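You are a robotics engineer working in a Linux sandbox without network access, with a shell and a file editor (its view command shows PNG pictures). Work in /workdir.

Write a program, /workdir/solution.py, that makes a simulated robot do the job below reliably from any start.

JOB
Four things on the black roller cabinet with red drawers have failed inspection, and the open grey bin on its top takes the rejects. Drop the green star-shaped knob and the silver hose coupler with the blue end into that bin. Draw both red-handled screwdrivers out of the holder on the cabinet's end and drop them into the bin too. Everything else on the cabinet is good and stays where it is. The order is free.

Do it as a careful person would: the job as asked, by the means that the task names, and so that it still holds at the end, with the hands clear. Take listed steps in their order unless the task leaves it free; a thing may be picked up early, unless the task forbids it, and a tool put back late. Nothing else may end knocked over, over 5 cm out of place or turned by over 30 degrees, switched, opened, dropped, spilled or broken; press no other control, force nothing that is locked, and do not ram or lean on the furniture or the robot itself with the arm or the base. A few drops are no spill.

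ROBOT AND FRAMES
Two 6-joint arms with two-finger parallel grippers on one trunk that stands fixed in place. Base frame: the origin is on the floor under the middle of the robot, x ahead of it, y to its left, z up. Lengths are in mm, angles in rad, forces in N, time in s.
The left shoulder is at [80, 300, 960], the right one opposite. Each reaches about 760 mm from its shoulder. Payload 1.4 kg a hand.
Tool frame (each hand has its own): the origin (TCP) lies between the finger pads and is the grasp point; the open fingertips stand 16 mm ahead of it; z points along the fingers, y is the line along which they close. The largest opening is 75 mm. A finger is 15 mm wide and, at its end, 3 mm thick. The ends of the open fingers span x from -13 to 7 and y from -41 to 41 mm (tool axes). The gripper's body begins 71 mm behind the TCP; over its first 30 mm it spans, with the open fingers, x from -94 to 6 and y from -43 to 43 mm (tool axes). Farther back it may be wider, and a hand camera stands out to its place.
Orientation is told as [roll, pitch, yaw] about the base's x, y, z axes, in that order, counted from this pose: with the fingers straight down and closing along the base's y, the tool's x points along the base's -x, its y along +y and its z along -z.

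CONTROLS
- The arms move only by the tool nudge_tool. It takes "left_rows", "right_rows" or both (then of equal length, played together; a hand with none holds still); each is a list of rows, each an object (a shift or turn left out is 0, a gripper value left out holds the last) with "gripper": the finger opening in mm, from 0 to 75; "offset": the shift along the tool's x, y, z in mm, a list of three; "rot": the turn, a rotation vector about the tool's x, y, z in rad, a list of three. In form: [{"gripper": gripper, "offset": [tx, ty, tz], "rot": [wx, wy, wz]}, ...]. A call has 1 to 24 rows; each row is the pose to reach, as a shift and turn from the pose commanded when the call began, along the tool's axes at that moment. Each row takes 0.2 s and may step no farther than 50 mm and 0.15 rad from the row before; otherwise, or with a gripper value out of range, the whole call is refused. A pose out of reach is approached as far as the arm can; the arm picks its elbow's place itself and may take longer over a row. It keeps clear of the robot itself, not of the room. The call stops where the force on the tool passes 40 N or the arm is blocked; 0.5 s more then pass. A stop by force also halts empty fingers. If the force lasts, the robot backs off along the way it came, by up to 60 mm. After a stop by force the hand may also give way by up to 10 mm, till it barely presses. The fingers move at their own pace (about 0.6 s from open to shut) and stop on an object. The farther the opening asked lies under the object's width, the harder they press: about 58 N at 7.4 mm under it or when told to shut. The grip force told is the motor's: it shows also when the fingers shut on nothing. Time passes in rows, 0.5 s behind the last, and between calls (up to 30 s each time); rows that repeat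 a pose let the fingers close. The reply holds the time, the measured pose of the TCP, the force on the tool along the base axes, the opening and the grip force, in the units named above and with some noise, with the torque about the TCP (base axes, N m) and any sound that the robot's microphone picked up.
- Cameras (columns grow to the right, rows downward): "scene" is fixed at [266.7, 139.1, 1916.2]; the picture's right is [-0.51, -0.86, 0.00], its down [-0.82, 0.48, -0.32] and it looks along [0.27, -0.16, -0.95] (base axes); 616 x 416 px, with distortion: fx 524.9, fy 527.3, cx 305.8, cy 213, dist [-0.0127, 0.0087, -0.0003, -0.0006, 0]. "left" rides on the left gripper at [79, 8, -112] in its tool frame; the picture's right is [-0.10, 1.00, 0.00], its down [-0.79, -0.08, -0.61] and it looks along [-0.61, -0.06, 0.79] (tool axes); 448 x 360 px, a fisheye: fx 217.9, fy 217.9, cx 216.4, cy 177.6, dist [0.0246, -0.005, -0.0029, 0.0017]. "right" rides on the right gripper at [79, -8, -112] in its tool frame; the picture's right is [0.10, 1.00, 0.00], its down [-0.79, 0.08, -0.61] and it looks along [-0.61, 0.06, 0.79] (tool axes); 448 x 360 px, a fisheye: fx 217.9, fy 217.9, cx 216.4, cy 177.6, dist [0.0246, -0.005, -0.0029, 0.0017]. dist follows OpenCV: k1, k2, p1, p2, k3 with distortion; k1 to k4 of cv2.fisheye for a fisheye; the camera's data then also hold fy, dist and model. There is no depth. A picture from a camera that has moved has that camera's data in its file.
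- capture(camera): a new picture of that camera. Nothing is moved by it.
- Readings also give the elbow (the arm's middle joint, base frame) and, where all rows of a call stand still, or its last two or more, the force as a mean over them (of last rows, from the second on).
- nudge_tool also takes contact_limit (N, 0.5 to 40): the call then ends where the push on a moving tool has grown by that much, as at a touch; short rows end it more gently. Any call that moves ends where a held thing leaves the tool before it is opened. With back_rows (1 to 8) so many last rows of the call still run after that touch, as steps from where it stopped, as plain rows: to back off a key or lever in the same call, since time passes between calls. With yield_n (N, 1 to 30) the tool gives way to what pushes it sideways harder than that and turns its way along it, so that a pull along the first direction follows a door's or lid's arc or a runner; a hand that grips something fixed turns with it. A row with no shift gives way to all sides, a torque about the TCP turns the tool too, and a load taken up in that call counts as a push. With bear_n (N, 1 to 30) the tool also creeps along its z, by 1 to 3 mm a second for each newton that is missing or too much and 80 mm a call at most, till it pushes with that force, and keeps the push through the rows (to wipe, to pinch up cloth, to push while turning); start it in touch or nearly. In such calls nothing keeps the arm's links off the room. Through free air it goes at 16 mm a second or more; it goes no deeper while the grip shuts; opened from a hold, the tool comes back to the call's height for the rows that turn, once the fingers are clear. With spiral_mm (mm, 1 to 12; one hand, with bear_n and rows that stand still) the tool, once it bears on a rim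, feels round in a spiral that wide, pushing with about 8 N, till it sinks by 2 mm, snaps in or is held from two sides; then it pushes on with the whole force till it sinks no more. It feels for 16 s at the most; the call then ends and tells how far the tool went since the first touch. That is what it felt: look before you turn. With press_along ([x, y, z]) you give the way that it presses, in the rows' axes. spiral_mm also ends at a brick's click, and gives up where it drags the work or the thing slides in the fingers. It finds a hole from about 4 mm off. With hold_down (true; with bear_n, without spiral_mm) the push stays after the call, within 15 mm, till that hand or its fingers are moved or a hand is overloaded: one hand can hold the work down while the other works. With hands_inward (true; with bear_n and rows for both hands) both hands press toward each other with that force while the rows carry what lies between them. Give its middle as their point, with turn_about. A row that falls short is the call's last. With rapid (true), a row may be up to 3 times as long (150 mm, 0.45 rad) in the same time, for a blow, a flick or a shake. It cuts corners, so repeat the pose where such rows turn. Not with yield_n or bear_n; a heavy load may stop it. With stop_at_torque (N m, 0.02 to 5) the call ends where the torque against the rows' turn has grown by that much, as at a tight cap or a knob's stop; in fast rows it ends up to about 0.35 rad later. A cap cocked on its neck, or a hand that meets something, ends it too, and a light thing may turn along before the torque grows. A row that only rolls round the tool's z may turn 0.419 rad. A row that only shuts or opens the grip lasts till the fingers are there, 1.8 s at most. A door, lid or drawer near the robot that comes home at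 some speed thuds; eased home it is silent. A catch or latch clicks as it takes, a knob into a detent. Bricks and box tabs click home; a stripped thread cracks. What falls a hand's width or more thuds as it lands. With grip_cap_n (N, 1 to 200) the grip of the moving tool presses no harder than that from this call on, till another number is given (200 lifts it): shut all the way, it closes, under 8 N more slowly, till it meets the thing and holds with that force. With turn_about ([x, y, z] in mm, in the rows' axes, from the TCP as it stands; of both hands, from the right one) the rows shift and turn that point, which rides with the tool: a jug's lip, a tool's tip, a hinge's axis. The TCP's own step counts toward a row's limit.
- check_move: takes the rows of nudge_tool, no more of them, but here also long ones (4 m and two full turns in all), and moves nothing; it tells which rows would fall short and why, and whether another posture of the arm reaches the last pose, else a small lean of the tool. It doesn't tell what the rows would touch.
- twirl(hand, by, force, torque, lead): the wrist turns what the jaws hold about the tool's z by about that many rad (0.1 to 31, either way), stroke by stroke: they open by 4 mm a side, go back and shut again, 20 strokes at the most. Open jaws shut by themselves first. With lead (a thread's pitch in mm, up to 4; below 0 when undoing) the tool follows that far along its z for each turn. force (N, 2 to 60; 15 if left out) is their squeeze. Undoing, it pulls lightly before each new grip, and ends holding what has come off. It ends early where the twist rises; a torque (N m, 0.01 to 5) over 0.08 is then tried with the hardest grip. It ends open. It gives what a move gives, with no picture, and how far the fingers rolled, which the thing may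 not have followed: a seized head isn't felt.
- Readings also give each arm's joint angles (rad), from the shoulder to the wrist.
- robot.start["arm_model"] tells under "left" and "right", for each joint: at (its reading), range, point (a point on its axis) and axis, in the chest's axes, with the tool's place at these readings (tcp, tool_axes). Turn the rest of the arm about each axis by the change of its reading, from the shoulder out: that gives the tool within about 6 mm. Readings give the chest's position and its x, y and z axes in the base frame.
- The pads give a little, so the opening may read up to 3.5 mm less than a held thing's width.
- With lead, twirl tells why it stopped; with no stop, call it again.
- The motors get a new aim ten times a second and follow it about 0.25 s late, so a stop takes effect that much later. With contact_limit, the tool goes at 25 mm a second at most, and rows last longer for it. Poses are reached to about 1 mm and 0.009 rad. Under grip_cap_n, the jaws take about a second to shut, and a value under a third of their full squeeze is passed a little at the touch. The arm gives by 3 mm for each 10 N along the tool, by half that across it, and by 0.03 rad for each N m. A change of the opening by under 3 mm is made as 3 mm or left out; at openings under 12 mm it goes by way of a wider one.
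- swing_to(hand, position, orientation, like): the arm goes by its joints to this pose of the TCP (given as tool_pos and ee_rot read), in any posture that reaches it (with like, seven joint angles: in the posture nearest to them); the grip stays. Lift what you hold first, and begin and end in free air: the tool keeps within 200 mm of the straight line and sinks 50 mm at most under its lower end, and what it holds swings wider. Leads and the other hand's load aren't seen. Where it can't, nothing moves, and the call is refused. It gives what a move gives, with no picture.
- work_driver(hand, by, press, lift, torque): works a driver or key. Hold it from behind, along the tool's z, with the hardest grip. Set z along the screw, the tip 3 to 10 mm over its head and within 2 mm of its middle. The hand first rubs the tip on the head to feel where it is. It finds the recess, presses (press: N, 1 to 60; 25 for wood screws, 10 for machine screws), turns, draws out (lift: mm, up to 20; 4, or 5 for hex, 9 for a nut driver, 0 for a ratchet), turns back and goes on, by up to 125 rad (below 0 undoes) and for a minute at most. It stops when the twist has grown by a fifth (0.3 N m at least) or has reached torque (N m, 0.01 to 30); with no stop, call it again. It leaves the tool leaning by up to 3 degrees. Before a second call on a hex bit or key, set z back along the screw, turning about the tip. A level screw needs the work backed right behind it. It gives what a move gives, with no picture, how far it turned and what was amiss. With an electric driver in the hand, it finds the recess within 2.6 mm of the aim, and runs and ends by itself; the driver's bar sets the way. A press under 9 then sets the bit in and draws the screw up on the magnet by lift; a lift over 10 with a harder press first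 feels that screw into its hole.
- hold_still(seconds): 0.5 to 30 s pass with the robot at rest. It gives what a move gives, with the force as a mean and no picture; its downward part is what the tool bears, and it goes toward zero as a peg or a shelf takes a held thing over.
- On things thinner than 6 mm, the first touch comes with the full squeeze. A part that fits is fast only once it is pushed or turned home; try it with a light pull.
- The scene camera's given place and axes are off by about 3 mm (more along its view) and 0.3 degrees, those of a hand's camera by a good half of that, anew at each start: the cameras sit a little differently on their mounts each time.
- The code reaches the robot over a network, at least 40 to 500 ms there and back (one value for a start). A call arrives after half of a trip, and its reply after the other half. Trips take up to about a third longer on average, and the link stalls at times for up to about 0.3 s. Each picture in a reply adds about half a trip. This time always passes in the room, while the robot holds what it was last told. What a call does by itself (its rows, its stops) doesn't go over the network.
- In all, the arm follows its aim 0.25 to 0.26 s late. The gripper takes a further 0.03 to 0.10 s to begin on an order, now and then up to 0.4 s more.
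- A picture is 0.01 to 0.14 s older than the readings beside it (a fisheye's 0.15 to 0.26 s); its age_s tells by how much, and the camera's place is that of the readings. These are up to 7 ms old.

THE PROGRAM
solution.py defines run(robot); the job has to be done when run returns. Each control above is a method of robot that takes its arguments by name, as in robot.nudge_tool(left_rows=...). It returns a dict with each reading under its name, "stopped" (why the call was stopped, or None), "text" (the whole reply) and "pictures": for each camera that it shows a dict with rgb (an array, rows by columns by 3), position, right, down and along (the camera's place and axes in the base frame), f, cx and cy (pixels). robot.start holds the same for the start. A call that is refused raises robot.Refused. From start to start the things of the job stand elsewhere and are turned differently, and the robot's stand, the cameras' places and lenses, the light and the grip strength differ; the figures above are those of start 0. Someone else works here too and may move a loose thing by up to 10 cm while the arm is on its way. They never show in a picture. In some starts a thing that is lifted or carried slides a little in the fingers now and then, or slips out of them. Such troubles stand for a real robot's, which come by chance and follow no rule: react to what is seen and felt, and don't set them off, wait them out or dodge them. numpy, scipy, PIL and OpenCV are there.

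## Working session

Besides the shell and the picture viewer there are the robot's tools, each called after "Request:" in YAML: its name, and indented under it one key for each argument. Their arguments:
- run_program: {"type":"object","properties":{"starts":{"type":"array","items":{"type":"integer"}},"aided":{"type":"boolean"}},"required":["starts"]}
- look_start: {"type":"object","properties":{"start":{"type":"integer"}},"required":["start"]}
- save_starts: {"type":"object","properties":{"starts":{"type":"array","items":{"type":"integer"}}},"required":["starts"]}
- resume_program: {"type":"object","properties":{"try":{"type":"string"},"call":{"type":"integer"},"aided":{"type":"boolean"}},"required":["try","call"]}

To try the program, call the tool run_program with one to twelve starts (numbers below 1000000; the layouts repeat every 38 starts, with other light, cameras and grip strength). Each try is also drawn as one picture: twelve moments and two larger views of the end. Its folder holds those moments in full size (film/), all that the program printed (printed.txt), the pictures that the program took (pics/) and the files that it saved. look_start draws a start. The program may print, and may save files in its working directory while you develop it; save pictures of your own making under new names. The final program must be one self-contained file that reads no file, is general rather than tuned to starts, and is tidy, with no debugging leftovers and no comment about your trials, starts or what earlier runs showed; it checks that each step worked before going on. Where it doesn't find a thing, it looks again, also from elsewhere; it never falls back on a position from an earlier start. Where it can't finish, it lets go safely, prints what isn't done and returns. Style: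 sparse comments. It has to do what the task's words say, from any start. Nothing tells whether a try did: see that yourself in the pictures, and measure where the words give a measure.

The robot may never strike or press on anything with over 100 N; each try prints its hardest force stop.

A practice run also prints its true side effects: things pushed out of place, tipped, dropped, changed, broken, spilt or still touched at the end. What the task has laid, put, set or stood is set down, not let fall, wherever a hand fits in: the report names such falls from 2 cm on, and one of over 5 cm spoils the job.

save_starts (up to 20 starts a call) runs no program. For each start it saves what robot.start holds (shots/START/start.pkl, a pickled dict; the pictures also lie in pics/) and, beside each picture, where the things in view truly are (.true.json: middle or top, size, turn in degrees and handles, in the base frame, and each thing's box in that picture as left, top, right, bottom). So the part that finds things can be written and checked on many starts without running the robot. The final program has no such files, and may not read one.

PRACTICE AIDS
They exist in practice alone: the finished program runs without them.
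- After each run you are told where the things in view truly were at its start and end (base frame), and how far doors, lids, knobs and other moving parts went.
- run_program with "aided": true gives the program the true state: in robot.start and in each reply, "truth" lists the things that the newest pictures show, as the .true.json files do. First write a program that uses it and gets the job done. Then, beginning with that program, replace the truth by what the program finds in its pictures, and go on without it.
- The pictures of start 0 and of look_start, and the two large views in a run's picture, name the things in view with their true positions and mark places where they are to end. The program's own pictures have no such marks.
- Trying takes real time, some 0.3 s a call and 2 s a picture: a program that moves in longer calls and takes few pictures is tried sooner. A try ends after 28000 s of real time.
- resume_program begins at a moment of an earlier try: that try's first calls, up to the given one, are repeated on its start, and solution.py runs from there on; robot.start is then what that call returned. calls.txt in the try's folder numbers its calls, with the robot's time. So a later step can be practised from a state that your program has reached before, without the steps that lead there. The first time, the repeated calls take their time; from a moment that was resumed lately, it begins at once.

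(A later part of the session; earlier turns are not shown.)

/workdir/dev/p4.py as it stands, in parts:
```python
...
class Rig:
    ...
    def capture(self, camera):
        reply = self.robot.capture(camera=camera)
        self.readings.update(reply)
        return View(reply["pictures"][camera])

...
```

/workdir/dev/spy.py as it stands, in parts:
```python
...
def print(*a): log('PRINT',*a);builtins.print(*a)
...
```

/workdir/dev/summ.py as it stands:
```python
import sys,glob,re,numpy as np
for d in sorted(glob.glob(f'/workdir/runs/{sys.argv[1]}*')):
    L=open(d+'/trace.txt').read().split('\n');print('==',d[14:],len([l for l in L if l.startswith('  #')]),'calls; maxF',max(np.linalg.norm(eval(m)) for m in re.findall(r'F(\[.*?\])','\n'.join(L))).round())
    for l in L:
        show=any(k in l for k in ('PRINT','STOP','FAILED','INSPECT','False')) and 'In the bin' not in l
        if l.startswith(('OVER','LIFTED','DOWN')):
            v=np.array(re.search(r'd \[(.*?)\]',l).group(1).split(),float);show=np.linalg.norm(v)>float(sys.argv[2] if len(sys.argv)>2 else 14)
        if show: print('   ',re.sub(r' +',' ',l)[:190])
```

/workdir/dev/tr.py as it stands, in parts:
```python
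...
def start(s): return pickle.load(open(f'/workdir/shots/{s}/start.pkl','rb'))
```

Request:
run_program:
  starts: [4,5,7,10,11,13,16,17,18,20,22,23]
  aided: true

```text
start 4: the program ran to its end; ended at 211 s after 109 calls; force stops 0; side effects: none; picture: runs/010_start4/film.png
truly, at the start (base frame, mm): quick coupler middle [438.0, -232.0, 932.0], turned -84.0 degrees; order bin middle [546.0, 4.0, 950.0], turned -80.0 degrees; star knob middle [392.0, -163.0, 910.0], turned 102.0 degrees; screwdriver middle [301.0, -2.0, 910.0], turned -162.0 degrees; screwdriver middle [301.0, 33.0, 910.0], turned -162.0 degrees; top cabinet drawer middle [695.0, -192.0, 810.0], slid to 0.0 (shut 0.0, open 360.0); fifth cabinet drawer middle [695.0, -191.0, 730.0], slid to 0.0 (shut 0.0, open 360.0); bearing flange middle [765.0, -215.0, 930.0], turned 90.0 degrees
truly, at the end (base frame, mm): quick coupler middle [469.0, 1.0, 921.0], turned -92.0 degrees; order bin middle [546.0, 5.0, 950.0], turned -80.0 degrees; star knob middle [508.0, -3.0, 942.0], turned -138.0 degrees; screwdriver middle [558.0, 15.0, 920.0], turned -20.0 degrees; screwdriver middle [557.0, -19.0, 916.0], turned 29.0 degrees
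truly, parts that move: top cabinet drawer slides from 0 (shut) to 360 (open) mm: 0 at the start, 0 to 0 on the way, 0 at the end; fifth cabinet drawer slides from 0 (shut) to 360 (open) mm: 0 at the start, 0 to 0 on the way, 0 at the end; wrench socket turns from 0 (shut) to 360 (open) degrees: -0 at the start, -0 to -0 on the way, -0 at the end; wrench trigger slides from 0 (shut) to 6 (open) mm: -0 at the start, -0 to -0 on the way, -0 at the end; fourth cabinet drawer slides from 0 (shut) to 360 (open) mm: 0 at the start, 0 to 0 on the way, 0 at the end
In the bin: 2 screwdriver.
In the bin: 1 coupler.
In the bin: 1 knob.

start 5: the program ran to its end; ended at 170 s after 72 calls; force stops 0; side effects: none; picture: runs/010_start5/film.png
truly, at the start (base frame, mm): quick coupler middle [455.0, -130.0, 932.0], turned 74.0 degrees; order bin middle [615.0, -24.0, 950.0], turned -83.0 degrees; star knob middle [380.0, -9.0, 910.0], turned 50.0 degrees; screwdriver middle [494.0, 210.0, 910.0], turned 153.0 degrees; screwdriver middle [519.0, 235.0, 910.0], turned 153.0 degrees; impact socket middle [445.0, -71.0, 813.0], turned 45.0 degrees; impact socket middle [410.0, -35.0, 813.0], turned 45.0 degrees; top cabinet drawer middle [639.0, -203.0, 810.0], slid to 0.0 (shut 0.0, open 360.0); bearing flange middle [672.0, -269.0, 930.0], turned 45.0 degrees; fifth cabinet drawer middle [639.0, -202.0, 730.0], slid to 0.0 (shut 0.0, open 360.0); fourth cabinet drawer middle [639.0, -202.0, 650.0], slid to 0.0 (shut 0.0, open 360.0); shop rag middle [722.0, -191.0, 912.0], its own corners [[806.0, -219.0, 901.0], [750.0, -136.0, 901.0], [639.0, -220.0, 936.0], [728.0, -143.0, 906.0]], 44% lying open
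truly, at the end (base frame, mm): quick coupler middle [455.0, -130.0, 932.0], turned 74.0 degrees; order bin middle [616.0, -25.0, 950.0], turned -83.0 degrees; star knob middle [380.0, -9.0, 910.0], turned 50.0 degrees; screwdriver middle [624.0, -58.0, 916.0], turned 22.0 degrees; screwdriver middle [608.0, 33.0, 916.0], turned 11.0 degrees
truly, parts that move: top cabinet drawer slides from 0 (shut) to 360 (open) mm: 0 at the start, 0 to 0 on the way, 0 at the end; fifth cabinet drawer slides from 0 (shut) to 360 (open) mm: 0 at the start, 0 to 0 on the way, 0 at the end; fourth cabinet drawer slides from 0 (shut) to 360 (open) mm: 0 at the start, 0 to 0 on the way, 0 at the end; wrench socket turns from 0 (shut) to 360 (open) degrees: -0 at the start, -0 to -0 on the way, -0 at the end; wrench trigger slides from 0 (shut) to 6 (open) mm: -0 at the start, -0 to -0 on the way, -0 at the end; wrench direction slider slides from 0 (shut) to 16 (open) mm: 0 at the start, 0 to 0 on the way, 0 at the end
A move was refused: row 1 steps farther than a row can; nothing moved
Let go in the bin and not found outside it, but its colour does not show there: 2 screwdriver.
Not done: 1 coupler not in the bin.
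Not done: 1 knob not in the bin.

start 7: the program ran to its end; ended at 230 s after 107 calls; force stops 0; side effects: none; picture: runs/010_start7/film.png
truly, at the start (base frame, mm): quick coupler middle [330.0, -50.0, 932.0], turned -119.0 degrees; order bin middle [544.0, -11.0, 950.0], turned -56.0 degrees; star knob middle [362.0, 33.0, 910.0], turned -3.0 degrees; screwdriver middle [424.0, 210.0, 910.0], turned 153.0 degrees; screwdriver middle [448.0, 235.0, 910.0], turned 153.0 degrees; top cabinet drawer middle [568.0, -203.0, 810.0], slid to 0.0 (shut 0.0, open 360.0); bearing flange middle [601.0, -269.0, 930.0], turned 45.0 degrees; fifth cabinet drawer middle [568.0, -202.0, 730.0], slid to 0.0 (shut 0.0, open 360.0); shop rag middle [652.0, -191.0, 912.0], its own corners [[736.0, -219.0, 901.0], [679.0, -136.0, 901.0], [569.0, -220.0, 936.0], [657.0, -143.0, 906.0]], 44% lying open; fourth cabinet drawer middle [568.0, -202.0, 650.0], slid to 0.0 (shut 0.0, open 360.0); push rod middle [684.0, -331.0, 904.0], turned 60.0 degrees; third cabinet drawer middle [561.0, -210.0, 546.0], slid to 0.0 (shut 0.0, open 360.0); wrench battery pack middle [712.0, -469.0, 969.0], turned 145.0 degrees; wrench socket middle [742.0, -231.0, 973.0], turned to -0.0 degrees (shut 0.0, open 360.0)
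truly, at the end (base frame, mm): quick coupler middle [635.0, -4.0, 921.0], turned -50.0 degrees; order bin middle [547.0, -13.0, 950.0], turned -56.0 degrees; star knob middle [593.0, 24.0, 922.0], turned -20.0 degrees; screwdriver middle [551.0, -17.0, 916.0], turned 61.0 degrees; screwdriver middle [527.0, 19.0, 916.0], turned 48.0 degrees; bearing flange middle [601.0, -269.0, 930.0], turned 45.0 degrees; wrench battery pack middle [712.0, -469.0, 969.0], turned 145.0 degrees
truly, parts that move: top cabinet drawer slides from 0 (shut) to 360 (open) mm: 0 at the start, 0 to 0 on the way, 0 at the end; fifth cabinet drawer slides from 0 (shut) to 360 (open) mm: 0 at the start, 0 to 0 on the way, 0 at the end; fourth cabinet drawer slides from 0 (shut) to 360 (open) mm: 0 at the start, 0 to 0 on the way, 0 at the end; third cabinet drawer slides from 0 (shut) to 360 (open) mm: 0 at the start, 0 to 0 on the way, 0 at the end; wrench socket turns from 0 (shut) to 360 (open) degrees: -0 at the start, -0 to -0 on the way, -0 at the end; wrench trigger slides from 0 (shut) to 6 (open) mm: -0 at the start, -0 to -0 on the way, -0 at the end; wrench direction slider slides from 0 (shut) to 16 (open) mm: 0 at the start, 0 to 0 on the way, 0 at the end
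In the bin: 2 screwdriver.
In the bin: 1 coupler.
In the bin: 1 knob.

start 10: the program ran to its end; ended at 215 s after 106 calls; force stops 0; side effects: none; picture: runs/010_start10/film.png
truly, at the start (base frame, mm): quick coupler middle [381.0, -105.0, 932.0], turned 30.0 degrees; order bin middle [549.0, -4.0, 950.0], turned -37.0 degrees; star knob middle [372.0, 24.0, 910.0], turned -148.0 degrees; screwdriver middle [424.0, 210.0, 910.0], turned 153.0 degrees; screwdriver middle [448.0, 235.0, 910.0], turned 153.0 degrees; top cabinet drawer middle [568.0, -203.0, 810.0], slid to 0.0 (shut 0.0, open 360.0); bearing flange middle [601.0, -269.0, 930.0], turned 45.0 degrees; fifth cabinet drawer middle [568.0, -202.0, 730.0], slid to 0.0 (shut 0.0, open 360.0); shop rag middle [652.0, -191.0, 912.0], its own corners [[736.0, -219.0, 901.0], [679.0, -136.0, 901.0], [569.0, -220.0, 936.0], [657.0, -143.0, 906.0]], 44% lying open; fourth cabinet drawer middle [568.0, -202.0, 650.0], slid to 0.0 (shut 0.0, open 360.0); push rod middle [684.0, -331.0, 904.0], turned 60.0 degrees; third cabinet drawer middle [561.0, -210.0, 546.0], slid to 0.0 (shut 0.0, open 360.0); wrench battery pack middle [712.0, -469.0, 969.0], turned 145.0 degrees
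truly, at the end (base frame, mm): quick coupler middle [511.0, -54.0, 921.0], turned -63.0 degrees; order bin middle [550.0, -4.0, 950.0], turned -37.0 degrees; star knob middle [545.0, 24.0, 914.0], turned -136.0 degrees; screwdriver middle [572.0, -10.0, 916.0], turned 75.0 degrees; screwdriver middle [507.0, 29.0, 916.0], turned 53.0 degrees; bearing flange middle [601.0, -269.0, 930.0], turned 45.0 degrees; wrench battery pack middle [712.0, -469.0, 969.0], turned 145.0 degrees
truly, parts that move: top cabinet drawer slides from 0 (shut) to 360 (open) mm: 0 at the start, 0 to 0 on the way, 0 at the end; fifth cabinet drawer slides from 0 (shut) to 360 (open) mm: 0 at the start, 0 to 0 on the way, 0 at the end; fourth cabinet drawer slides from 0 (shut) to 360 (open) mm: 0 at the start, 0 to 0 on the way, 0 at the end; third cabinet drawer slides from 0 (shut) to 360 (open) mm: 0 at the start, 0 to 0 on the way, 0 at the end; wrench socket turns from 0 (shut) to 360 (open) degrees: -0 at the start, -0 to -0 on the way, -0 at the end; wrench trigger slides from 0 (shut) to 6 (open) mm: -0 at the start, -0 to -0 on the way, -0 at the end; wrench direction slider slides from 0 (shut) to 16 (open) mm: 0 at the start, 0 to 0 on the way, 0 at the end
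In the bin: 2 screwdriver.
In the bin: 1 coupler.
In the bin: 1 knob.

start 11: the program ran to its end; ended at 255 s after 129 calls; force stops 0; side effects: none; picture: runs/010_start11/film.png
truly, at the start (base frame, mm): quick coupler middle [317.0, -40.0, 932.0], turned 21.0 degrees; order bin middle [511.0, -47.0, 950.0], turned -48.0 degrees; star knob middle [391.0, 73.0, 910.0], turned -120.0 degrees; screwdriver middle [424.0, 210.0, 910.0], turned 153.0 degrees; screwdriver middle [448.0, 235.0, 910.0], turned 153.0 degrees; top cabinet drawer middle [568.0, -203.0, 810.0], slid to 0.0 (shut 0.0, open 360.0); bearing flange middle [601.0, -269.0, 930.0], turned 45.0 degrees; fifth cabinet drawer middle [568.0, -202.0, 730.0], slid to 0.0 (shut 0.0, open 360.0); shop rag middle [652.0, -191.0, 912.0], its own corners [[736.0, -219.0, 901.0], [679.0, -136.0, 901.0], [569.0, -220.0, 936.0], [657.0, -143.0, 906.0]], 44% lying open; fourth cabinet drawer middle [568.0, -202.0, 650.0], slid to 0.0 (shut 0.0, open 360.0); push rod middle [684.0, -331.0, 904.0], turned 60.0 degrees; third cabinet drawer middle [561.0, -210.0, 546.0], slid to 0.0 (shut 0.0, open 360.0); wrench battery pack middle [712.0, -469.0, 969.0], turned 145.0 degrees
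truly, at the end (base frame, mm): quick coupler middle [537.0, 7.0, 921.0], turned 154.0 degrees; order bin middle [511.0, -48.0, 950.0], turned -48.0 degrees; star knob middle [508.0, -44.0, 933.0], turned -128.0 degrees; screwdriver middle [536.0, -71.0, 916.0], turned -120.0 degrees; screwdriver middle [497.0, -55.0, 916.0], turned 77.0 degrees; bearing flange middle [601.0, -269.0, 930.0], turned 45.0 degrees; wrench battery pack middle [712.0, -469.0, 969.0], turned 145.0 degrees
truly, parts that move: top cabinet drawer slides from 0 (shut) to 360 (open) mm: 0 at the start, 0 to 0 on the way, 0 at the end; fifth cabinet drawer slides from 0 (shut) to 360 (open) mm: 0 at the start, 0 to 0 on the way, 0 at the end; fourth cabinet drawer slides from 0 (shut) to 360 (open) mm: 0 at the start, 0 to 0 on the way, 0 at the end; third cabinet drawer slides from 0 (shut) to 360 (open) mm: 0 at the start, 0 to 0 on the way, 0 at the end; wrench socket turns from 0 (shut) to 360 (open) degrees: -0 at the start, -0 to -0 on the way, -0 at the end; wrench trigger slides from 0 (shut) to 6 (open) mm: -0 at the start, -0 to -0 on the way, -0 at the end; wrench direction slider slides from 0 (shut) to 16 (open) mm: 0 at the start, 0 to 0 on the way, 0 at the end
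The knob could not be gripped.
In the bin: 2 screwdriver.
In the bin: 1 coupler.
In the bin: 1 knob.

start 13: the program ran to its end; ended at 243 s after 111 calls; force stops 0; side effects: none; picture: runs/010_start13/film.png
truly, at the start (base frame, mm): quick coupler middle [361.0, -152.0, 932.0], turned 75.0 degrees; order bin middle [595.0, -13.0, 950.0], turned -140.0 degrees; star knob middle [359.0, -29.0, 910.0], turned -7.0 degrees; screwdriver middle [424.0, 139.0, 910.0], turned 153.0 degrees; screwdriver middle [448.0, 164.0, 910.0], turned 153.0 degrees; impact socket middle [410.0, -177.0, 813.0], turned 45.0 degrees; impact socket middle [375.0, -141.0, 813.0], turned 45.0 degrees; impact socket middle [339.0, -106.0, 813.0], turned 45.0 degrees; top cabinet drawer middle [568.0, -274.0, 810.0], slid to 0.0 (shut 0.0, open 360.0); bearing flange middle [601.0, -339.0, 930.0], turned 45.0 degrees; fifth cabinet drawer middle [568.0, -273.0, 730.0], slid to 0.0 (shut 0.0, open 360.0); fourth cabinet drawer middle [568.0, -273.0, 650.0], slid to 0.0 (shut 0.0, open 360.0); shop rag middle [652.0, -262.0, 912.0], its own corners [[736.0, -290.0, 901.0], [679.0, -206.0, 901.0], [569.0, -291.0, 936.0], [657.0, -214.0, 906.0]], 44% lying open; push rod middle [684.0, -402.0, 904.0], turned 60.0 degrees; third cabinet drawer middle [561.0, -281.0, 546.0], slid to 0.0 (shut 0.0, open 360.0)
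truly, at the end (base frame, mm): quick coupler middle [514.0, 34.0, 921.0], turned 132.0 degrees; order bin middle [597.0, -16.0, 950.0], turned -139.0 degrees; star knob middle [545.0, 1.0, 914.0], turned 24.0 degrees; screwdriver middle [636.0, 17.0, 916.0], turned 122.0 degrees; screwdriver middle [603.0, -21.0, 916.0], turned -74.0 degrees; bearing flange middle [601.0, -339.0, 930.0], turned 45.0 degrees
truly, parts that move: top cabinet drawer slides from 0 (shut) to 360 (open) mm: 0 at the start, 0 to 0 on the way, 0 at the end; fifth cabinet drawer slides from 0 (shut) to 360 (open) mm: 0 at the start, 0 to 0 on the way, 0 at the end; fourth cabinet drawer slides from 0 (shut) to 360 (open) mm: 0 at the start, 0 to 0 on the way, 0 at the end; third cabinet drawer slides from 0 (shut) to 360 (open) mm: 0 at the start, 0 to 0 on the way, 0 at the end; wrench socket turns from 0 (shut) to 360 (open) degrees: -0 at the start, -0 to -0 on the way, -0 at the end; wrench trigger slides from 0 (shut) to 6 (open) mm: -0 at the start, -0 to -0 on the way, -0 at the end; wrench direction slider slides from 0 (shut) to 16 (open) mm: 0 at the start, 0 to 0 on the way, 0 at the end
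In the bin: 2 screwdriver.
In the bin: 1 coupler.
In the bin: 1 knob.

start 16: the program ran to its end; ended at 233 s after 123 calls; force stops 0; side effects: none; picture: runs/010_start16/film.png
truly, at the start (base frame, mm): quick coupler middle [387.0, -78.0, 932.0], turned -145.0 degrees; order bin middle [593.0, -141.0, 950.0], turned -54.0 degrees; star knob middle [492.0, 33.0, 910.0], turned -130.0 degrees; screwdriver middle [494.0, 139.0, 910.0], turned 153.0 degrees; screwdriver middle [519.0, 164.0, 910.0], turned 153.0 degrees; top cabinet drawer middle [639.0, -274.0, 810.0], slid to 0.0 (shut 0.0, open 360.0); fifth cabinet drawer middle [639.0, -273.0, 730.0], slid to 0.0 (shut 0.0, open 360.0); bearing flange middle [672.0, -339.0, 930.0], turned 45.0 degrees; fourth cabinet drawer middle [639.0, -273.0, 650.0], slid to 0.0 (shut 0.0, open 360.0); shop rag middle [722.0, -262.0, 912.0], its own corners [[806.0, -290.0, 901.0], [750.0, -206.0, 901.0], [639.0, -291.0, 936.0], [728.0, -214.0, 906.0]], 44% lying open
truly, at the end (base frame, mm): quick coupler middle [624.0, -53.0, 921.0], turned -61.0 degrees; order bin middle [593.0, -141.0, 950.0], turned -54.0 degrees; star knob middle [536.0, -136.0, 927.0], turned -133.0 degrees; screwdriver middle [586.0, -131.0, 916.0], turned 46.0 degrees; screwdriver middle [606.0, -147.0, 916.0], turned 56.0 degrees; bearing flange middle [672.0, -339.0, 930.0], turned 45.0 degrees
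truly, parts that move: top cabinet drawer slides from 0 (shut) to 360 (open) mm: 0 at the start, 0 to 0 on the way, 0 at the end; fifth cabinet drawer slides from 0 (shut) to 360 (open) mm: 0 at the start, 0 to 0 on the way, 0 at the end; fourth cabinet drawer slides from 0 (shut) to 360 (open) mm: 0 at the start, 0 to 0 on the way, 0 at the end; wrench socket turns from 0 (shut) to 360 (open) degrees: -0 at the start, -0 to -0 on the way, -0 at the end; wrench trigger slides from 0 (shut) to 6 (open) mm: -0 at the start, -0 to -0 on the way, -0 at the end; wrench direction slider slides from 0 (shut) to 16 (open) mm: 0 at the start, 0 to 0 on the way, 0 at the end
The coupler is not where it was.
In the bin: 2 screwdriver.
In the bin: 1 coupler.
In the bin: 1 knob.

start 17: the program ran to its end; ended at 344 s after 181 calls; force stops 0; side effects: none; picture: runs/010_start17/film.png
truly, at the start (base frame, mm): quick coupler middle [472.0, 83.0, 932.0], turned -65.0 degrees; order bin middle [572.0, -29.0, 950.0], turned 130.0 degrees; star knob middle [551.0, 151.0, 910.0], turned -125.0 degrees; screwdriver middle [530.0, 245.0, 910.0], turned 153.0 degrees; screwdriver middle [554.0, 270.0, 910.0], turned 153.0 degrees; impact socket middle [516.0, -71.0, 813.0], turned 45.0 degrees; impact socket middle [481.0, -35.0, 813.0], turned 45.0 degrees; impact socket middle [445.0, 0.0, 813.0], turned 45.0 degrees; top cabinet drawer middle [674.0, -168.0, 810.0], slid to 0.0 (shut 0.0, open 360.0); bearing flange middle [707.0, -233.0, 930.0], turned 45.0 degrees; fifth cabinet drawer middle [674.0, -167.0, 730.0], slid to 0.0 (shut 0.0, open 360.0); fourth cabinet drawer middle [674.0, -167.0, 650.0], slid to 0.0 (shut 0.0, open 360.0); shop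 rag middle [758.0, -156.0, 912.0], its own corners [[842.0, -184.0, 901.0], [785.0, -100.0, 901.0], [675.0, -185.0, 936.0], [763.0, -108.0, 906.0]], 44% lying open; push rod middle [790.0, -296.0, 904.0], turned 60.0 degrees; wrench battery pack middle [818.0, -433.0, 969.0], turned 145.0 degrees
truly, at the end (base frame, mm): quick coupler middle [565.0, -69.0, 936.0], turned -69.0 degrees; order bin middle [571.0, -31.0, 950.0], turned 129.0 degrees; star knob middle [588.0, -23.0, 914.0], turned -113.0 degrees; screwdriver middle [608.0, -76.0, 916.0], turned 36.0 degrees; screwdriver middle [545.0, -1.0, 916.0], turned 52.0 degrees
truly, parts that move: top cabinet drawer slides from 0 (shut) to 360 (open) mm: 0 at the start, 0 to 0 on the way, 0 at the end; fifth cabinet drawer slides from 0 (shut) to 360 (open) mm: 0 at the start, 0 to 0 on the way, 0 at the end; fourth cabinet drawer slides from 0 (shut) to 360 (open) mm: 0 at the start, 0 to 0 on the way, 0 at the end; wrench socket turns from 0 (shut) to 360 (open) degrees: -0 at the start, -0 to -0 on the way, -0 at the end; wrench trigger slides from 0 (shut) to 6 (open) mm: -0 at the start, -0 to -0 on the way, -0 at the end
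The knob could not be gripped.
There is no way into the bin with the knob.
In the bin: 2 screwdriver.
In the bin: 1 coupler.
In the bin: 1 knob.

start 18: the program ran to its end; ended at 200 s after 113 calls; force stops 0; side effects: none; picture: runs/010_start18/film.png
truly, at the start (base frame, mm): quick coupler middle [448.0, -63.0, 932.0], turned -135.0 degrees; order bin middle [620.0, 52.0, 950.0], turned -143.0 degrees; star knob middle [415.0, 16.0, 910.0], turned 23.0 degrees; screwdriver middle [494.0, 210.0, 910.0], turned 153.0 degrees; screwdriver middle [519.0, 235.0, 910.0], turned 153.0 degrees; impact socket middle [445.0, -71.0, 813.0], turned 45.0 degrees; impact socket middle [410.0, -35.0, 813.0], turned 45.0 degrees; top cabinet drawer middle [639.0, -203.0, 810.0], slid to 0.0 (shut 0.0, open 360.0); bearing flange middle [672.0, -269.0, 930.0], turned 45.0 degrees; fifth cabinet drawer middle [639.0, -202.0, 730.0], slid to 0.0 (shut 0.0, open 360.0); fourth cabinet drawer middle [639.0, -202.0, 650.0], slid to 0.0 (shut 0.0, open 360.0); shop rag middle [722.0, -191.0, 912.0], its own corners [[806.0, -219.0, 901.0], [750.0, -136.0, 901.0], [639.0, -220.0, 936.0], [728.0, -143.0, 906.0]], 44% lying open; push rod middle [754.0, -331.0, 904.0], turned 60.0 degrees
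truly, at the end (base frame, mm): quick coupler middle [608.0, 20.0, 928.0], turned -148.0 degrees; order bin middle [622.0, 53.0, 950.0], turned -143.0 degrees; star knob middle [592.0, 95.0, 914.0], turned 106.0 degrees; screwdriver middle [668.0, 88.0, 916.0], turned -49.0 degrees; screwdriver middle [579.0, 22.0, 916.0], turned -60.0 degrees
truly, parts that move: top cabinet drawer slides from 0 (shut) to 360 (open) mm: 0 at the start, 0 to 0 on the way, 0 at the end; fifth cabinet drawer slides from 0 (shut) to 360 (open) mm: 0 at the start, 0 to 0 on the way, 0 at the end; fourth cabinet drawer slides from 0 (shut) to 360 (open) mm: 0 at the start, 0 to 0 on the way, 0 at the end; wrench socket turns from 0 (shut) to 360 (open) degrees: -0 at the start, -0 to -0 on the way, -0 at the end; wrench trigger slides from 0 (shut) to 6 (open) mm: -0 at the start, -0 to -0 on the way, -0 at the end; wrench direction slider slides from 0 (shut) to 16 (open) mm: 0 at the start, 0 to 0 on the way, 0 at the end
In the bin: 2 screwdriver.
In the bin: 1 coupler.
In the bin: 1 knob.

start 20: the program ran to its end; ended at 233 s after 104 calls; force stops 0; side effects: none; picture: runs/010_start20/film.png
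truly, at the start (base frame, mm): quick coupler middle [413.0, -55.0, 932.0], turned 109.0 degrees; order bin middle [643.0, -60.0, 950.0], turned 139.0 degrees; star knob middle [471.0, 1.0, 910.0], turned -72.0 degrees; screwdriver middle [494.0, 210.0, 910.0], turned 153.0 degrees; screwdriver middle [519.0, 235.0, 910.0], turned 153.0 degrees; impact socket middle [445.0, -71.0, 813.0], turned 45.0 degrees; impact socket middle [410.0, -35.0, 813.0], turned 45.0 degrees; top cabinet drawer middle [639.0, -203.0, 810.0], slid to 0.0 (shut 0.0, open 360.0); bearing flange middle [672.0, -269.0, 930.0], turned 45.0 degrees; fifth cabinet drawer middle [639.0, -202.0, 730.0], slid to 0.0 (shut 0.0, open 360.0); fourth cabinet drawer middle [639.0, -202.0, 650.0], slid to 0.0 (shut 0.0, open 360.0); shop rag middle [722.0, -191.0, 912.0], its own corners [[806.0, -219.0, 901.0], [750.0, -136.0, 901.0], [639.0, -220.0, 936.0], [728.0, -143.0, 906.0]], 44% lying open; push rod middle [754.0, -331.0, 904.0], turned 60.0 degrees
truly, at the end (base frame, mm): quick coupler middle [612.0, -66.0, 921.0], turned 125.0 degrees; order bin middle [641.0, -58.0, 950.0], turned 138.0 degrees; star knob middle [675.0, -112.0, 931.0], turned 8.0 degrees; screwdriver middle [660.0, -80.0, 916.0], turned 29.0 degrees; screwdriver middle [620.0, -5.0, 936.0], turned 44.0 degrees
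truly, parts that move: top cabinet drawer slides from 0 (shut) to 360 (open) mm: 0 at the start, 0 to 0 on the way, 0 at the end; fifth cabinet drawer slides from 0 (shut) to 360 (open) mm: 0 at the start, 0 to 0 on the way, 0 at the end; fourth cabinet drawer slides from 0 (shut) to 360 (open) mm: 0 at the start, 0 to 0 on the way, 0 at the end; wrench socket turns from 0 (shut) to 360 (open) degrees: -0 at the start, -0 to -0 on the way, -0 at the end; wrench trigger slides from 0 (shut) to 6 (open) mm: -0 at the start, -0 to -0 on the way, -0 at the end; wrench direction slider slides from 0 (shut) to 16 (open) mm: 0 at the start, 0 to 0 on the way, 0 at the end
In the bin: 2 screwdriver.
In the bin: 1 coupler.
In the bin: 1 knob.

start 22: the program ran to its end; ended at 260 s after 132 calls; force stops 0; side effects: none; picture: runs/010_start22/film.png
truly, at the start (base frame, mm): quick coupler middle [505.0, -192.0, 932.0], turned 176.0 degrees; order bin middle [551.0, 0.0, 950.0], turned 0.0 degrees; star knob middle [424.0, -58.0, 910.0], turned -91.0 degrees; screwdriver middle [351.0, 48.0, 910.0], turned -162.0 degrees; screwdriver middle [351.0, 83.0, 910.0], turned -162.0 degrees
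truly, at the end (base frame, mm): quick coupler middle [553.0, 9.0, 929.0], turned 179.0 degrees; order bin middle [553.0, -1.0, 950.0], turned 1.0 degrees; star knob middle [522.0, 80.0, 914.0], turned -102.0 degrees; screwdriver middle [532.0, -8.0, 916.0], turned 116.0 degrees; screwdriver middle [579.0, 4.0, 916.0], turned 106.0 degrees
truly, parts that move: wrench socket turns from 0 (shut) to 360 (open) degrees: -0 at the start, -0 to -0 on the way, -0 at the end; top cabinet drawer slides from 0 (shut) to 360 (open) mm: 0 at the start, 0 to 0 on the way, 0 at the end; fifth cabinet drawer slides from 0 (shut) to 360 (open) mm: 0 at the start, 0 to 0 on the way, 0 at the end; wrench trigger slides from 0 (shut) to 6 (open) mm: -0 at the start, -0 to -0 on the way, -0 at the end; fourth cabinet drawer slides from 0 (shut) to 360 (open) mm: 0 at the start, 0 to 0 on the way, 0 at the end; wrench direction slider slides from 0 (shut) to 16 (open) mm: 0 at the start, 0 to 0 on the way, 0 at the end; third cabinet drawer slides from 0 (shut) to 360 (open) mm: 0 at the start, 0 to 0 on the way, 0 at the end
The coupler is not where it was.
In the bin: 2 screwdriver.
In the bin: 1 coupler.
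In the bin: 1 knob.

start 23: the program ran to its end; ended at 274 s after 126 calls; force stops 0; side effects: none; picture: runs/010_start23/film.png
truly, at the start (base frame, mm): quick coupler middle [475.0, -31.0, 932.0], turned 152.0 degrees; order bin middle [600.0, 37.0, 950.0], turned -134.0 degrees; star knob middle [456.0, 125.0, 910.0], turned 156.0 degrees; screwdriver middle [494.0, 281.0, 910.0], turned 153.0 degrees; screwdriver middle [519.0, 305.0, 910.0], turned 153.0 degrees; impact socket middle [516.0, -71.0, 813.0], turned 45.0 degrees; impact socket middle [481.0, -35.0, 813.0], turned 45.0 degrees; impact socket middle [410.0, 35.0, 813.0], turned 45.0 degrees; bearing flange middle [672.0, -198.0, 930.0], turned 45.0 degrees; top cabinet drawer middle [639.0, -132.0, 810.0], slid to 0.0 (shut 0.0, open 360.0); impact socket middle [445.0, 0.0, 813.0], turned 45.0 degrees; fifth cabinet drawer middle [639.0, -132.0, 730.0], slid to 0.0 (shut 0.0, open 360.0); push rod middle [754.0, -260.0, 904.0], turned 60.0 degrees; shop rag middle [722.0, -120.0, 912.0], its own corners [[806.0, -148.0, 901.0], [750.0, -65.0, 901.0], [639.0, -150.0, 936.0], [728.0, -72.0, 906.0]], 44% lying open; fourth cabinet drawer middle [639.0, -132.0, 650.0], slid to 0.0 (shut 0.0, open 360.0); wrench battery pack middle [783.0, -398.0, 969.0], turned 145.0 degrees
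truly, at the end (base frame, mm): quick coupler middle [615.0, 50.0, 936.0], turned 133.0 degrees; order bin middle [602.0, 39.0, 950.0], turned -135.0 degrees; star knob middle [583.0, 77.0, 924.0], turned -147.0 degrees; screwdriver middle [641.0, 76.0, 916.0], turned -46.0 degrees; screwdriver middle [576.0, 13.0, 916.0], turned -53.0 degrees
truly, parts that move: top cabinet drawer slides from 0 (shut) to 360 (open) mm: 0 at the start, 0 to 0 on the way, 0 at the end; fifth cabinet drawer slides from 0 (shut) to 360 (open) mm: 0 at the start, 0 to 0 on the way, 0 at the end; fourth cabinet drawer slides from 0 (shut) to 360 (open) mm: 0 at the start, 0 to 0 on the way, 0 at the end; wrench socket turns from 0 (shut) to 360 (open) degrees: -0 at the start, -0 to -0 on the way, -0 at the end; wrench trigger slides from 0 (shut) to 6 (open) mm: -0 at the start, -0 to -0 on the way, -0 at the end; third cabinet drawer slides from 0 (shut) to 360 (open) mm: 0 at the start, 0 to 0 on the way, 0 at the end; wrench direction slider slides from 0 (shut) to 16 (open) mm: 0 at the start, 0 to 0 on the way, 0 at the end
The knob could not be gripped.
In the bin: 2 screwdriver.
In the bin: 1 coupler.
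In the bin: 1 knob.
```

```bash
cd /workdir/dev && python3 summ.py 010 | cut -c1-170; tail -22 ../runs/010_start5/trace.txt | cut -c1-260
```

```text
== 010_start10 106 calls; maxF 14.0
== 010_start11 129 calls; maxF 13.0
    PRINT The knob could not be gripped.
    INSPECT kn[473.4 79.9 910. ] -> kn[473.5 80.8 910. ]
== 010_start13 111 calls; maxF 17.0
== 010_start16 123 calls; maxF 14.0
    PRINT The coupler is not where it was.
    INSPECT co[ 431.8 -174.8 932. ] -> co[ 431.6 -175.3 932. ]
== 010_start17 181 calls; maxF 15.0
    CLOSE_IN False [547.9 158.8 920.4] [ 7.9 -5.1 15.4] -9
    PRINT The knob could not be gripped.
    INSPECT kn[525.5 104.3 910. ] -> kn[525.5 104.3 910. ]
    CLOSE_IN False [572.3 -16.2 980.3] [ 8. -3.2 12.5] -13
    RELEASE False kn[578.9 -19.7 971.4]ax[-0.3 -0.2 1. ]
    CLOSE_IN False [572.3 -16.2 980.3] [ 6.6 -3.5 13.4] -13
    RELEASE False kn[578.9 -19.7 971.4]ax[-0.3 -0.2 1. ]
    CLOSE_IN False [572.3 -16.2 980.3] [ 6.1 -3.9 13.6] -13
    RELEASE False kn[578.9 -19.7 971.4]ax[-0.3 -0.2 1. ]
    CLOSE_IN False [572.3 -16.2 980.3] [ 6.8 -2.8 13.8] -13
    RELEASE False kn[578.9 -19.7 971.4]ax[-0.3 -0.2 1. ]
    CLOSE_IN False [541.7 -40.6 964.6] [ 3.9 -5.2 21.9] -11
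    RELEASE False kn[547.7 -44.8 955.6]
    PRINT There is no way into the bin with the knob.
    INSPECT kn[526. 106.3 910. ] -> kn[526. 106.3 910. ]
== 010_start18 113 calls; maxF 14.0
== 010_start20 104 calls; maxF 13.0
== 010_start22 132 calls; maxF 14.0
    PRINT The coupler is not where it was.
    INSPECT co[ 583.5 -226.4 932. ] -> co[ 583.1 -227.6 932. ]
    INSPECT co[ 583.4 -226.4 932. ] -> co[ 583.5 -227. 932. ]
== 010_start23 126 calls; maxF 15.0
    CLOSE_IN False [566.7 88.2 999.8] [ 0.3 -0.6 19.1] -27
    CLOSE_IN False [571.6 89.1 995.7] [-0.7 -1.3 22. ] -26
    PRINT The knob could not be gripped.
    INSPECT kn[505.2 191. 910. ] -> kn[505.2 190. 910. ]
== 010_start4 109 calls; maxF 12.0
== 010_start5 71 calls; maxF 11.0
    CLOSE_IN False [568.7 -46.5 994.3] [-2.6 -2.3 18. ] -32
    PRINT A move was refused: row 1 steps farther than a row can; nothing moved
    PRINT Let go in the bin and not found outside it, but its colour does not show there: 2 screwdriver.
    PRINT Not done: 1 coupler not in the bin.
    PRINT Not done: 1 knob not in the bin.
== 010_start7 107 calls; maxF 14.0
  #59 shot scene co[ 455 -130  932]t0 bi[616 -25 950]t0 kn[380  -9 910]t0 sc[624 -52 916]t90 sc[ 519  234 1062]t90
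LIFTED sc d [ 2.7 -1.2  2.4] own [2.7 1.1 2.4] z [951.0, 1172.0] pred tip 950.0 tilt 90 pred 1.0
  #60 146.4 l n14 [566.0, 48.4, 1186.3] F[4.0, -3.6, 4.3] op32.3 g60.0 
  #61 150.0 l n14 [568.5, -45.8, 1088.5] F[-2.5, 1.7, -1.9] op32.3 g60.2 
  #62 shot left
  #63 shot scene co[ 455 -130  932]t0 bi[616 -25 950]t0 kn[380  -9 910]t0 sc[624 -52 916]t90 sc[ 619  -14 1063]t109
OVER sc d [ 1.8 -5.7 -3.6] own [1.7 6.8 0.1] z [998.0, 1128.0] pred tip 1020.0 tilt 109 pred 65.0
  #64 shot scene co[ 455 -130  932]t0 bi[616 -25 950]t0 kn[380  -9 910]t0 sc[624 -52 916]t90 sc[ 619  -14 1063]t109
  #65 155.1 l n9 [569.2, -49.1, 1004.5] F[6.5, -4.6, 0.9] op32.3 g59.2 
CLOSE_IN False [568.7 -46.5 994.3] [-2.6 -2.3 18. ] -32
  #66 shot scene co[ 455 -130  932]t0 bi[616 -25 950]t0 kn[380  -9 910]t0 sc[624 -52 916]t90 sc[617 -23 979]t110
DOWN sc d [ -2.5 -10.   -4.1] own [3.7 9.1 5.2] z [914.0, 1044.0] pred tip 937.0 tilt 110 pred 65.0
  #67 157.3 l n4 [568.2, -47.5, 1000.3] F[1.0, -0.9, 0.9] op55.2 g0.0 
  #68 159.8 l n10 [577.2, -48.4, 1104.2] F[-2.8, 2.1, -0.4] op55.2 g0.1 
RELEASE True sc[565.3 -48.6 996.2]ax[-0.8 -0.5  0.4]
  #69 161.8 l n14 [573.3, -46.4, 1097.1] F[3.1, -2.7, -0.2] op55.2 g0.0 
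PRINT A move was refused: row 1 steps farther than a row can; nothing moved
  #70 165.9 l n14 [444.8, 245.4, 1124.8] F[6.3, -1.8, 5.4] op55.2 g0.0 
  #71 169.6 l n14 [295.4, 435.9, 1121.7] F[1.4, -1.0, 1.5] op55.2 g0.2 
PRINT Let go in the bin and not found outside it, but its colour does not show there: 2 screwdriver.
PRINT Not done: 1 coupler not in the bin.
PRINT Not done: 1 knob not in the bin.
```

```bash
cd /workdir/dev && for s in 11 17 23; do echo == $s; grep -B11 -A5 "could not be gripped" ../runs/010_start$s/trace.txt | cut -c1-200; done
```

```text
== 11
SURVEY True dict_values([2, 1, 0]) kn[384.2  71.4 910. ] bi[505.3 -48.4   0. ]
CHOOSE ('kn[384.2  71.4 910. ]', 'left', array([382.4,  74.1, 920.5]), array([ 0.1, -0.2, -1. ]), -25)
  #91 180.3 l n18 [384.1, 79.1, 990.1] F[-2.9, 2.9, -1.0] op75.0 g0.1 
  #92 shot left
LOOK kn1(0.83) bi6(0.98) n 13 [-0.2  0.5 -0.1  1.4 -0.3 -1.7] [-0.6  2.  -0.1]
  #93 181.4 l n1 [385.9, 73.4, 988.9] F[-3.6, 3.5, -1.6] op75.0 g0.0 
  #94 183.8 l n7 [389.6, 69.7, 951.3] F[-0.4, 0.7, 1.9] op75.0 g0.0 
  #95 186.2 l n8 [389.1, 68.9, 923.7] F[-0.9, 1.1, 0.5] op75.0 g0.0 
CLOSE_IN True [382.   73.9 920.5] [ 0.1 -0.8 -0.8] -25
  #96 187.9 l n4 [388.8, 69.2, 921.7] F[-0.9, 0.4, 1.3] op0.0 g42.7 
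  #97 189.8 l n4 [389.7, 68.9, 921.6] F[1.2, -1.4, 1.1] op75.0 g0.0 
PRINT The knob could not be gripped.
  #98 193.2 l n9 [383.6, 75.1, 979.5] F[-0.8, -0.2, -2.5] op75.0 g0.1 
  #99 197.5 l n18 [297.1, 443.3, 1133.2] F[3.3, 1.9, 5.2] op75.0 g0.0 
  #100 shot scene co[537   7 921]t88 bi[511 -48 950]t0 kn[480  82 910]t0 sc[536 -71 916]t135 sc[497 -55 916]t90
SURVEY True dict_values([2, 1, 0]) kn[473.4  79.9 910. ] bi[505.1 -48.6   0. ]
  #101 201.8 l n16 [372.5, 286.2, 1098.9] F[1.4, 1.9, 1.6] op16.3 g0.1 
== 17
  #92 shot scene co[562 -60 936]t0 bi[571 -31 950]t0 kn[551 151 910]t0 sc[604 -71 916]t3 sc[545  -1 916]t135
SURVEY True dict_values([2, 1, 0]) kn[552.4 155.9 910. ] bi[571.2 -26.1   0. ]
CHOOSE ('kn[552.4 155.9 910. ]', 'left', array([548. , 159. , 920.4]), array([ 0.4, -0.3, -0.9]), -9)
  #93 194.7 l n16 [540.8, 155.5, 993.6] F[-8.8, 2.0, -3.3] op74.7 g0.1 
  #94 shot left
LOOK kn1(0.81) bi2(0.91) n 16 [ 0.1  0.3 -0.3  1.8 -0.2  2.6] [ 6.   3.8 -0.6]
  #95 196.2 l n2 [540.6, 155.5, 992.1] F[-1.5, 0.9, 0.7] op74.7 g0.0 
  #96 197.1 l n1 [538.4, 155.9, 989.0] F[4.6, -0.5, 2.0] op74.7 g0.1 
  #97 199.6 l n7 [542.8, 153.7, 947.9] F[4.8, -1.5, 3.5] op74.7 g0.1 
  #98 201.7 l n7 [553.9, 145.4, 940.1] F[6.5, -1.5, 7.8] op74.4 g0.1 
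CLOSE_IN False [547.9 158.8 920.4] [ 7.9 -5.1 15.4] -9
PRINT The knob could not be gripped.
  #99 204.6 l n8 [531.3, 158.0, 965.8] F[-8.5, 2.4, -3.2] op74.7 g0.0 
  #100 208.6 l n16 [294.5, 438.5, 1135.0] F[1.8, -0.1, 2.5] op74.7 g0.1 
  #101 shot scene co[562 -60 936]t0 bi[571 -31 950]t0 kn[524  99 910]t0 sc[604 -71 916]t3 sc[545  -1 916]t135
SURVEY True dict_values([2, 1, 0]) kn[525.5 104.3 910. ] bi[571.1 -26.    0. ]
INSPECT kn[525.5 104.3 910. ] -> kn[525.5 104.3 910. ]
== 23
  #86 189.8 l n18 [450.7, 131.2, 995.4] F[-9.8, 4.1, -4.1] op74.8 g0.1 
  #87 shot left
LOOK kn1(0.90) bi3(0.67) n 18 [-0.1  0.4  0.3  1.6 -0.1  1.2] [1.6 2.7 0.3]
  #88 191.9 l n2 [451.7, 130.5, 989.1] F[-8.2, 2.6, -3.5] op74.8 g0.0 
  #89 193.0 l n1 [450.6, 129.8, 988.5] F[2.5, -1.3, 2.0] op74.8 g0.0 
  #90 195.7 l n7 [451.2, 128.2, 950.2] F[1.3, 0.8, 1.5] op74.8 g0.1 
  #91 198.0 l n7 [452.5, 121.3, 930.4] F[0.0, -0.3, 0.9] op74.8 g0.1 
  #92 199.2 l n1 [450.4, 123.5, 923.0] F[-3.4, 0.6, -1.0] op74.8 g0.1 
CLOSE_IN True [446.1 130.  920.6] [-1.2 -0.6 -2.5] -5
  #93 201.4 l n4 [450.6, 124.0, 923.1] F[-2.7, 0.4, 1.2] op0.0 g39.7 
  #94 203.5 l n4 [450.6, 124.0, 923.1] F[-1.5, 0.6, 0.2] op74.8 g0.1 
PRINT The knob could not be gripped.
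  #95 207.2 l n9 [445.5, 129.6, 979.2] F[-1.7, 0.8, -1.1] op74.8 g0.1 
  #96 211.9 l n18 [298.4, 440.7, 1130.5] F[2.3, 1.1, 1.7] op74.8 g0.0 
  #97 shot scene co[615  50 936]t0 bi[602  39 950]t0 kn[513 188 910]t0 sc[640  75 916]t45 sc[577  15 916]t135
SURVEY True dict_values([2, 1, 0]) kn[505.2 191.  910. ] bi[597.5  39.4   0. ]
  #98 217.0 l n17 [472.4, 227.6, 1058.2] F[-5.5, 1.0, -3.1] op16.2 g0.1 
```

```bash
cd /workdir && cat > solution.py <<'E'
def run(robot):
    print(robot.start['text']); print(robot.start['stopped'])
    r=robot.capture(camera='scene')
E
sed -n 64,73p runs/010_start5/calls.txt
```

```text
64 151.4 s capture
65 155.1 s nudge_tool
66 155.5 s capture
67 157.3 s nudge_tool
68 159.8 s nudge_tool
69 161.8 s nudge_tool
70 165.9 s nudge_tool
71 169.6 s nudge_tool
```

Request:
resume_program:
  try: "010_start5"
  call: 69
  aided: true

```text
start 5: the program ran to its end; ended at 163 s after 1 calls; force stops 0; side effects: none; picture: runs/011_start5/film.png
truly, at the start (base frame, mm): quick coupler middle [455.0, -130.0, 932.0], turned 74.0 degrees; order bin middle [615.0, -24.0, 950.0], turned -83.0 degrees; star knob middle [380.0, -9.0, 910.0], turned 50.0 degrees; screwdriver middle [494.0, 210.0, 910.0], turned 153.0 degrees; screwdriver middle [519.0, 235.0, 910.0], turned 153.0 degrees; impact socket middle [445.0, -71.0, 813.0], turned 45.0 degrees; impact socket middle [410.0, -35.0, 813.0], turned 45.0 degrees; top cabinet drawer middle [639.0, -203.0, 810.0], slid to 0.0 (shut 0.0, open 360.0); bearing flange middle [672.0, -269.0, 930.0], turned 45.0 degrees; fifth cabinet drawer middle [639.0, -202.0, 730.0], slid to 0.0 (shut 0.0, open 360.0); fourth cabinet drawer middle [639.0, -202.0, 650.0], slid to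 0.0 (shut 0.0, open 360.0); shop rag middle [722.0, -191.0, 912.0], its own corners [[806.0, -219.0, 901.0], [750.0, -136.0, 901.0], [639.0, -220.0, 936.0], [728.0, -143.0, 906.0]], 44% lying open
truly, at the end (base frame, mm): quick coupler middle [455.0, -130.0, 932.0], turned 74.0 degrees; order bin middle [616.0, -25.0, 950.0], turned -83.0 degrees; star knob middle [380.0, -9.0, 910.0], turned 50.0 degrees; screwdriver middle [624.0, -58.0, 916.0], turned 22.0 degrees; screwdriver middle [608.0, 33.0, 916.0], turned 11.0 degrees; shop rag middle [722.0, -191.0, 912.0], its own corners [[806.0, -219.0, 901.0], [750.0, -136.0, 901.0], [639.0, -220.0, 936.0], [728.0, -143.0, 906.0]], 44% lying open; bearing flange middle [672.0, -269.0, 930.0], turned 45.0 degrees; wrench socket middle [813.0, -231.0, 973.0], turned to -0.0 degrees (shut 0.0, open 360.0); top cabinet drawer middle [639.0, -203.0, 810.0], slid to 0.0 (shut 0.0, open 360.0); push rod middle [754.0, -331.0, 904.0], turned 60.0 degrees; wrench trigger middle [838.0, -327.0, 971.0], slid to -0.0 (shut 0.0, open 6.0); fifth cabinet drawer middle [639.0, -202.0, 730.0], slid to 0.0 (shut 0.0, open 360.0); impact wrench middle [858.0, -349.0, 971.0], turned 145.0 degrees
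truly, parts that move: top cabinet drawer slides from 0 (shut) to 360 (open) mm: 0 at the start, 0 to 0 on the way, 0 at the end; fifth cabinet drawer slides from 0 (shut) to 360 (open) mm: 0 at the start, 0 to 0 on the way, 0 at the end; fourth cabinet drawer slides from 0 (shut) to 360 (open) mm: 0 at the start, 0 to 0 on the way, 0 at the end; wrench socket turns from 0 (shut) to 360 (open) degrees: -0 at the start, -0 to -0 on the way, -0 at the end; wrench trigger slides from 0 (shut) to 6 (open) mm: -0 at the start, -0 to -0 on the way, -0 at the end
clock: 161.8
left_tool_pos: [573.2, -46.3, 1097.3]
left_ee_rot: [0.848, -0.171, -2.208]
left_wrist_force: [3.9, -4.1, 0.3]
left_ft_torque: [0.07, 0.06, 0.02]
left_opening: 55.2
left_finger_force: 0.0
left_joint angles: [0.632, 0.895, 0.0, 0.342, 1.049, 1.454, -1.445]
left_elbow: [241.8, 166.0, 1124.9]
left hand out of reach, approached as far as the arm can: row 1 (row 1: the arm can't take that pose from this posture; short by 7.0 mm and 0.017 rad)
right_tool_pos: [289.0, -448.0, 1127.6]
right_ee_rot: [-0.016, -0.836, -0.571]
right_wrist_force: [0.8, -0.4, 2.5]
right_ft_torque: [-0.03, 0.09, -0.02]
right_opening: 16.3
right_finger_force: 0.0
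right_joint angles: [-0.562, -0.454, 0.0, 1.751, 1.009, 1.593, 0.005]
right_elbow: [-21.1, -249.0, 1197.1]
left joints allow a turn about the tool's z of: [0.0, 0.0]
chest position: [-0.1, 0.2, 960.2]
chest axes: [[1.0, 0.0, 0.0], [0.0, 1.0, 0.0], [0.0, 0.0, 1.0]]
None
```

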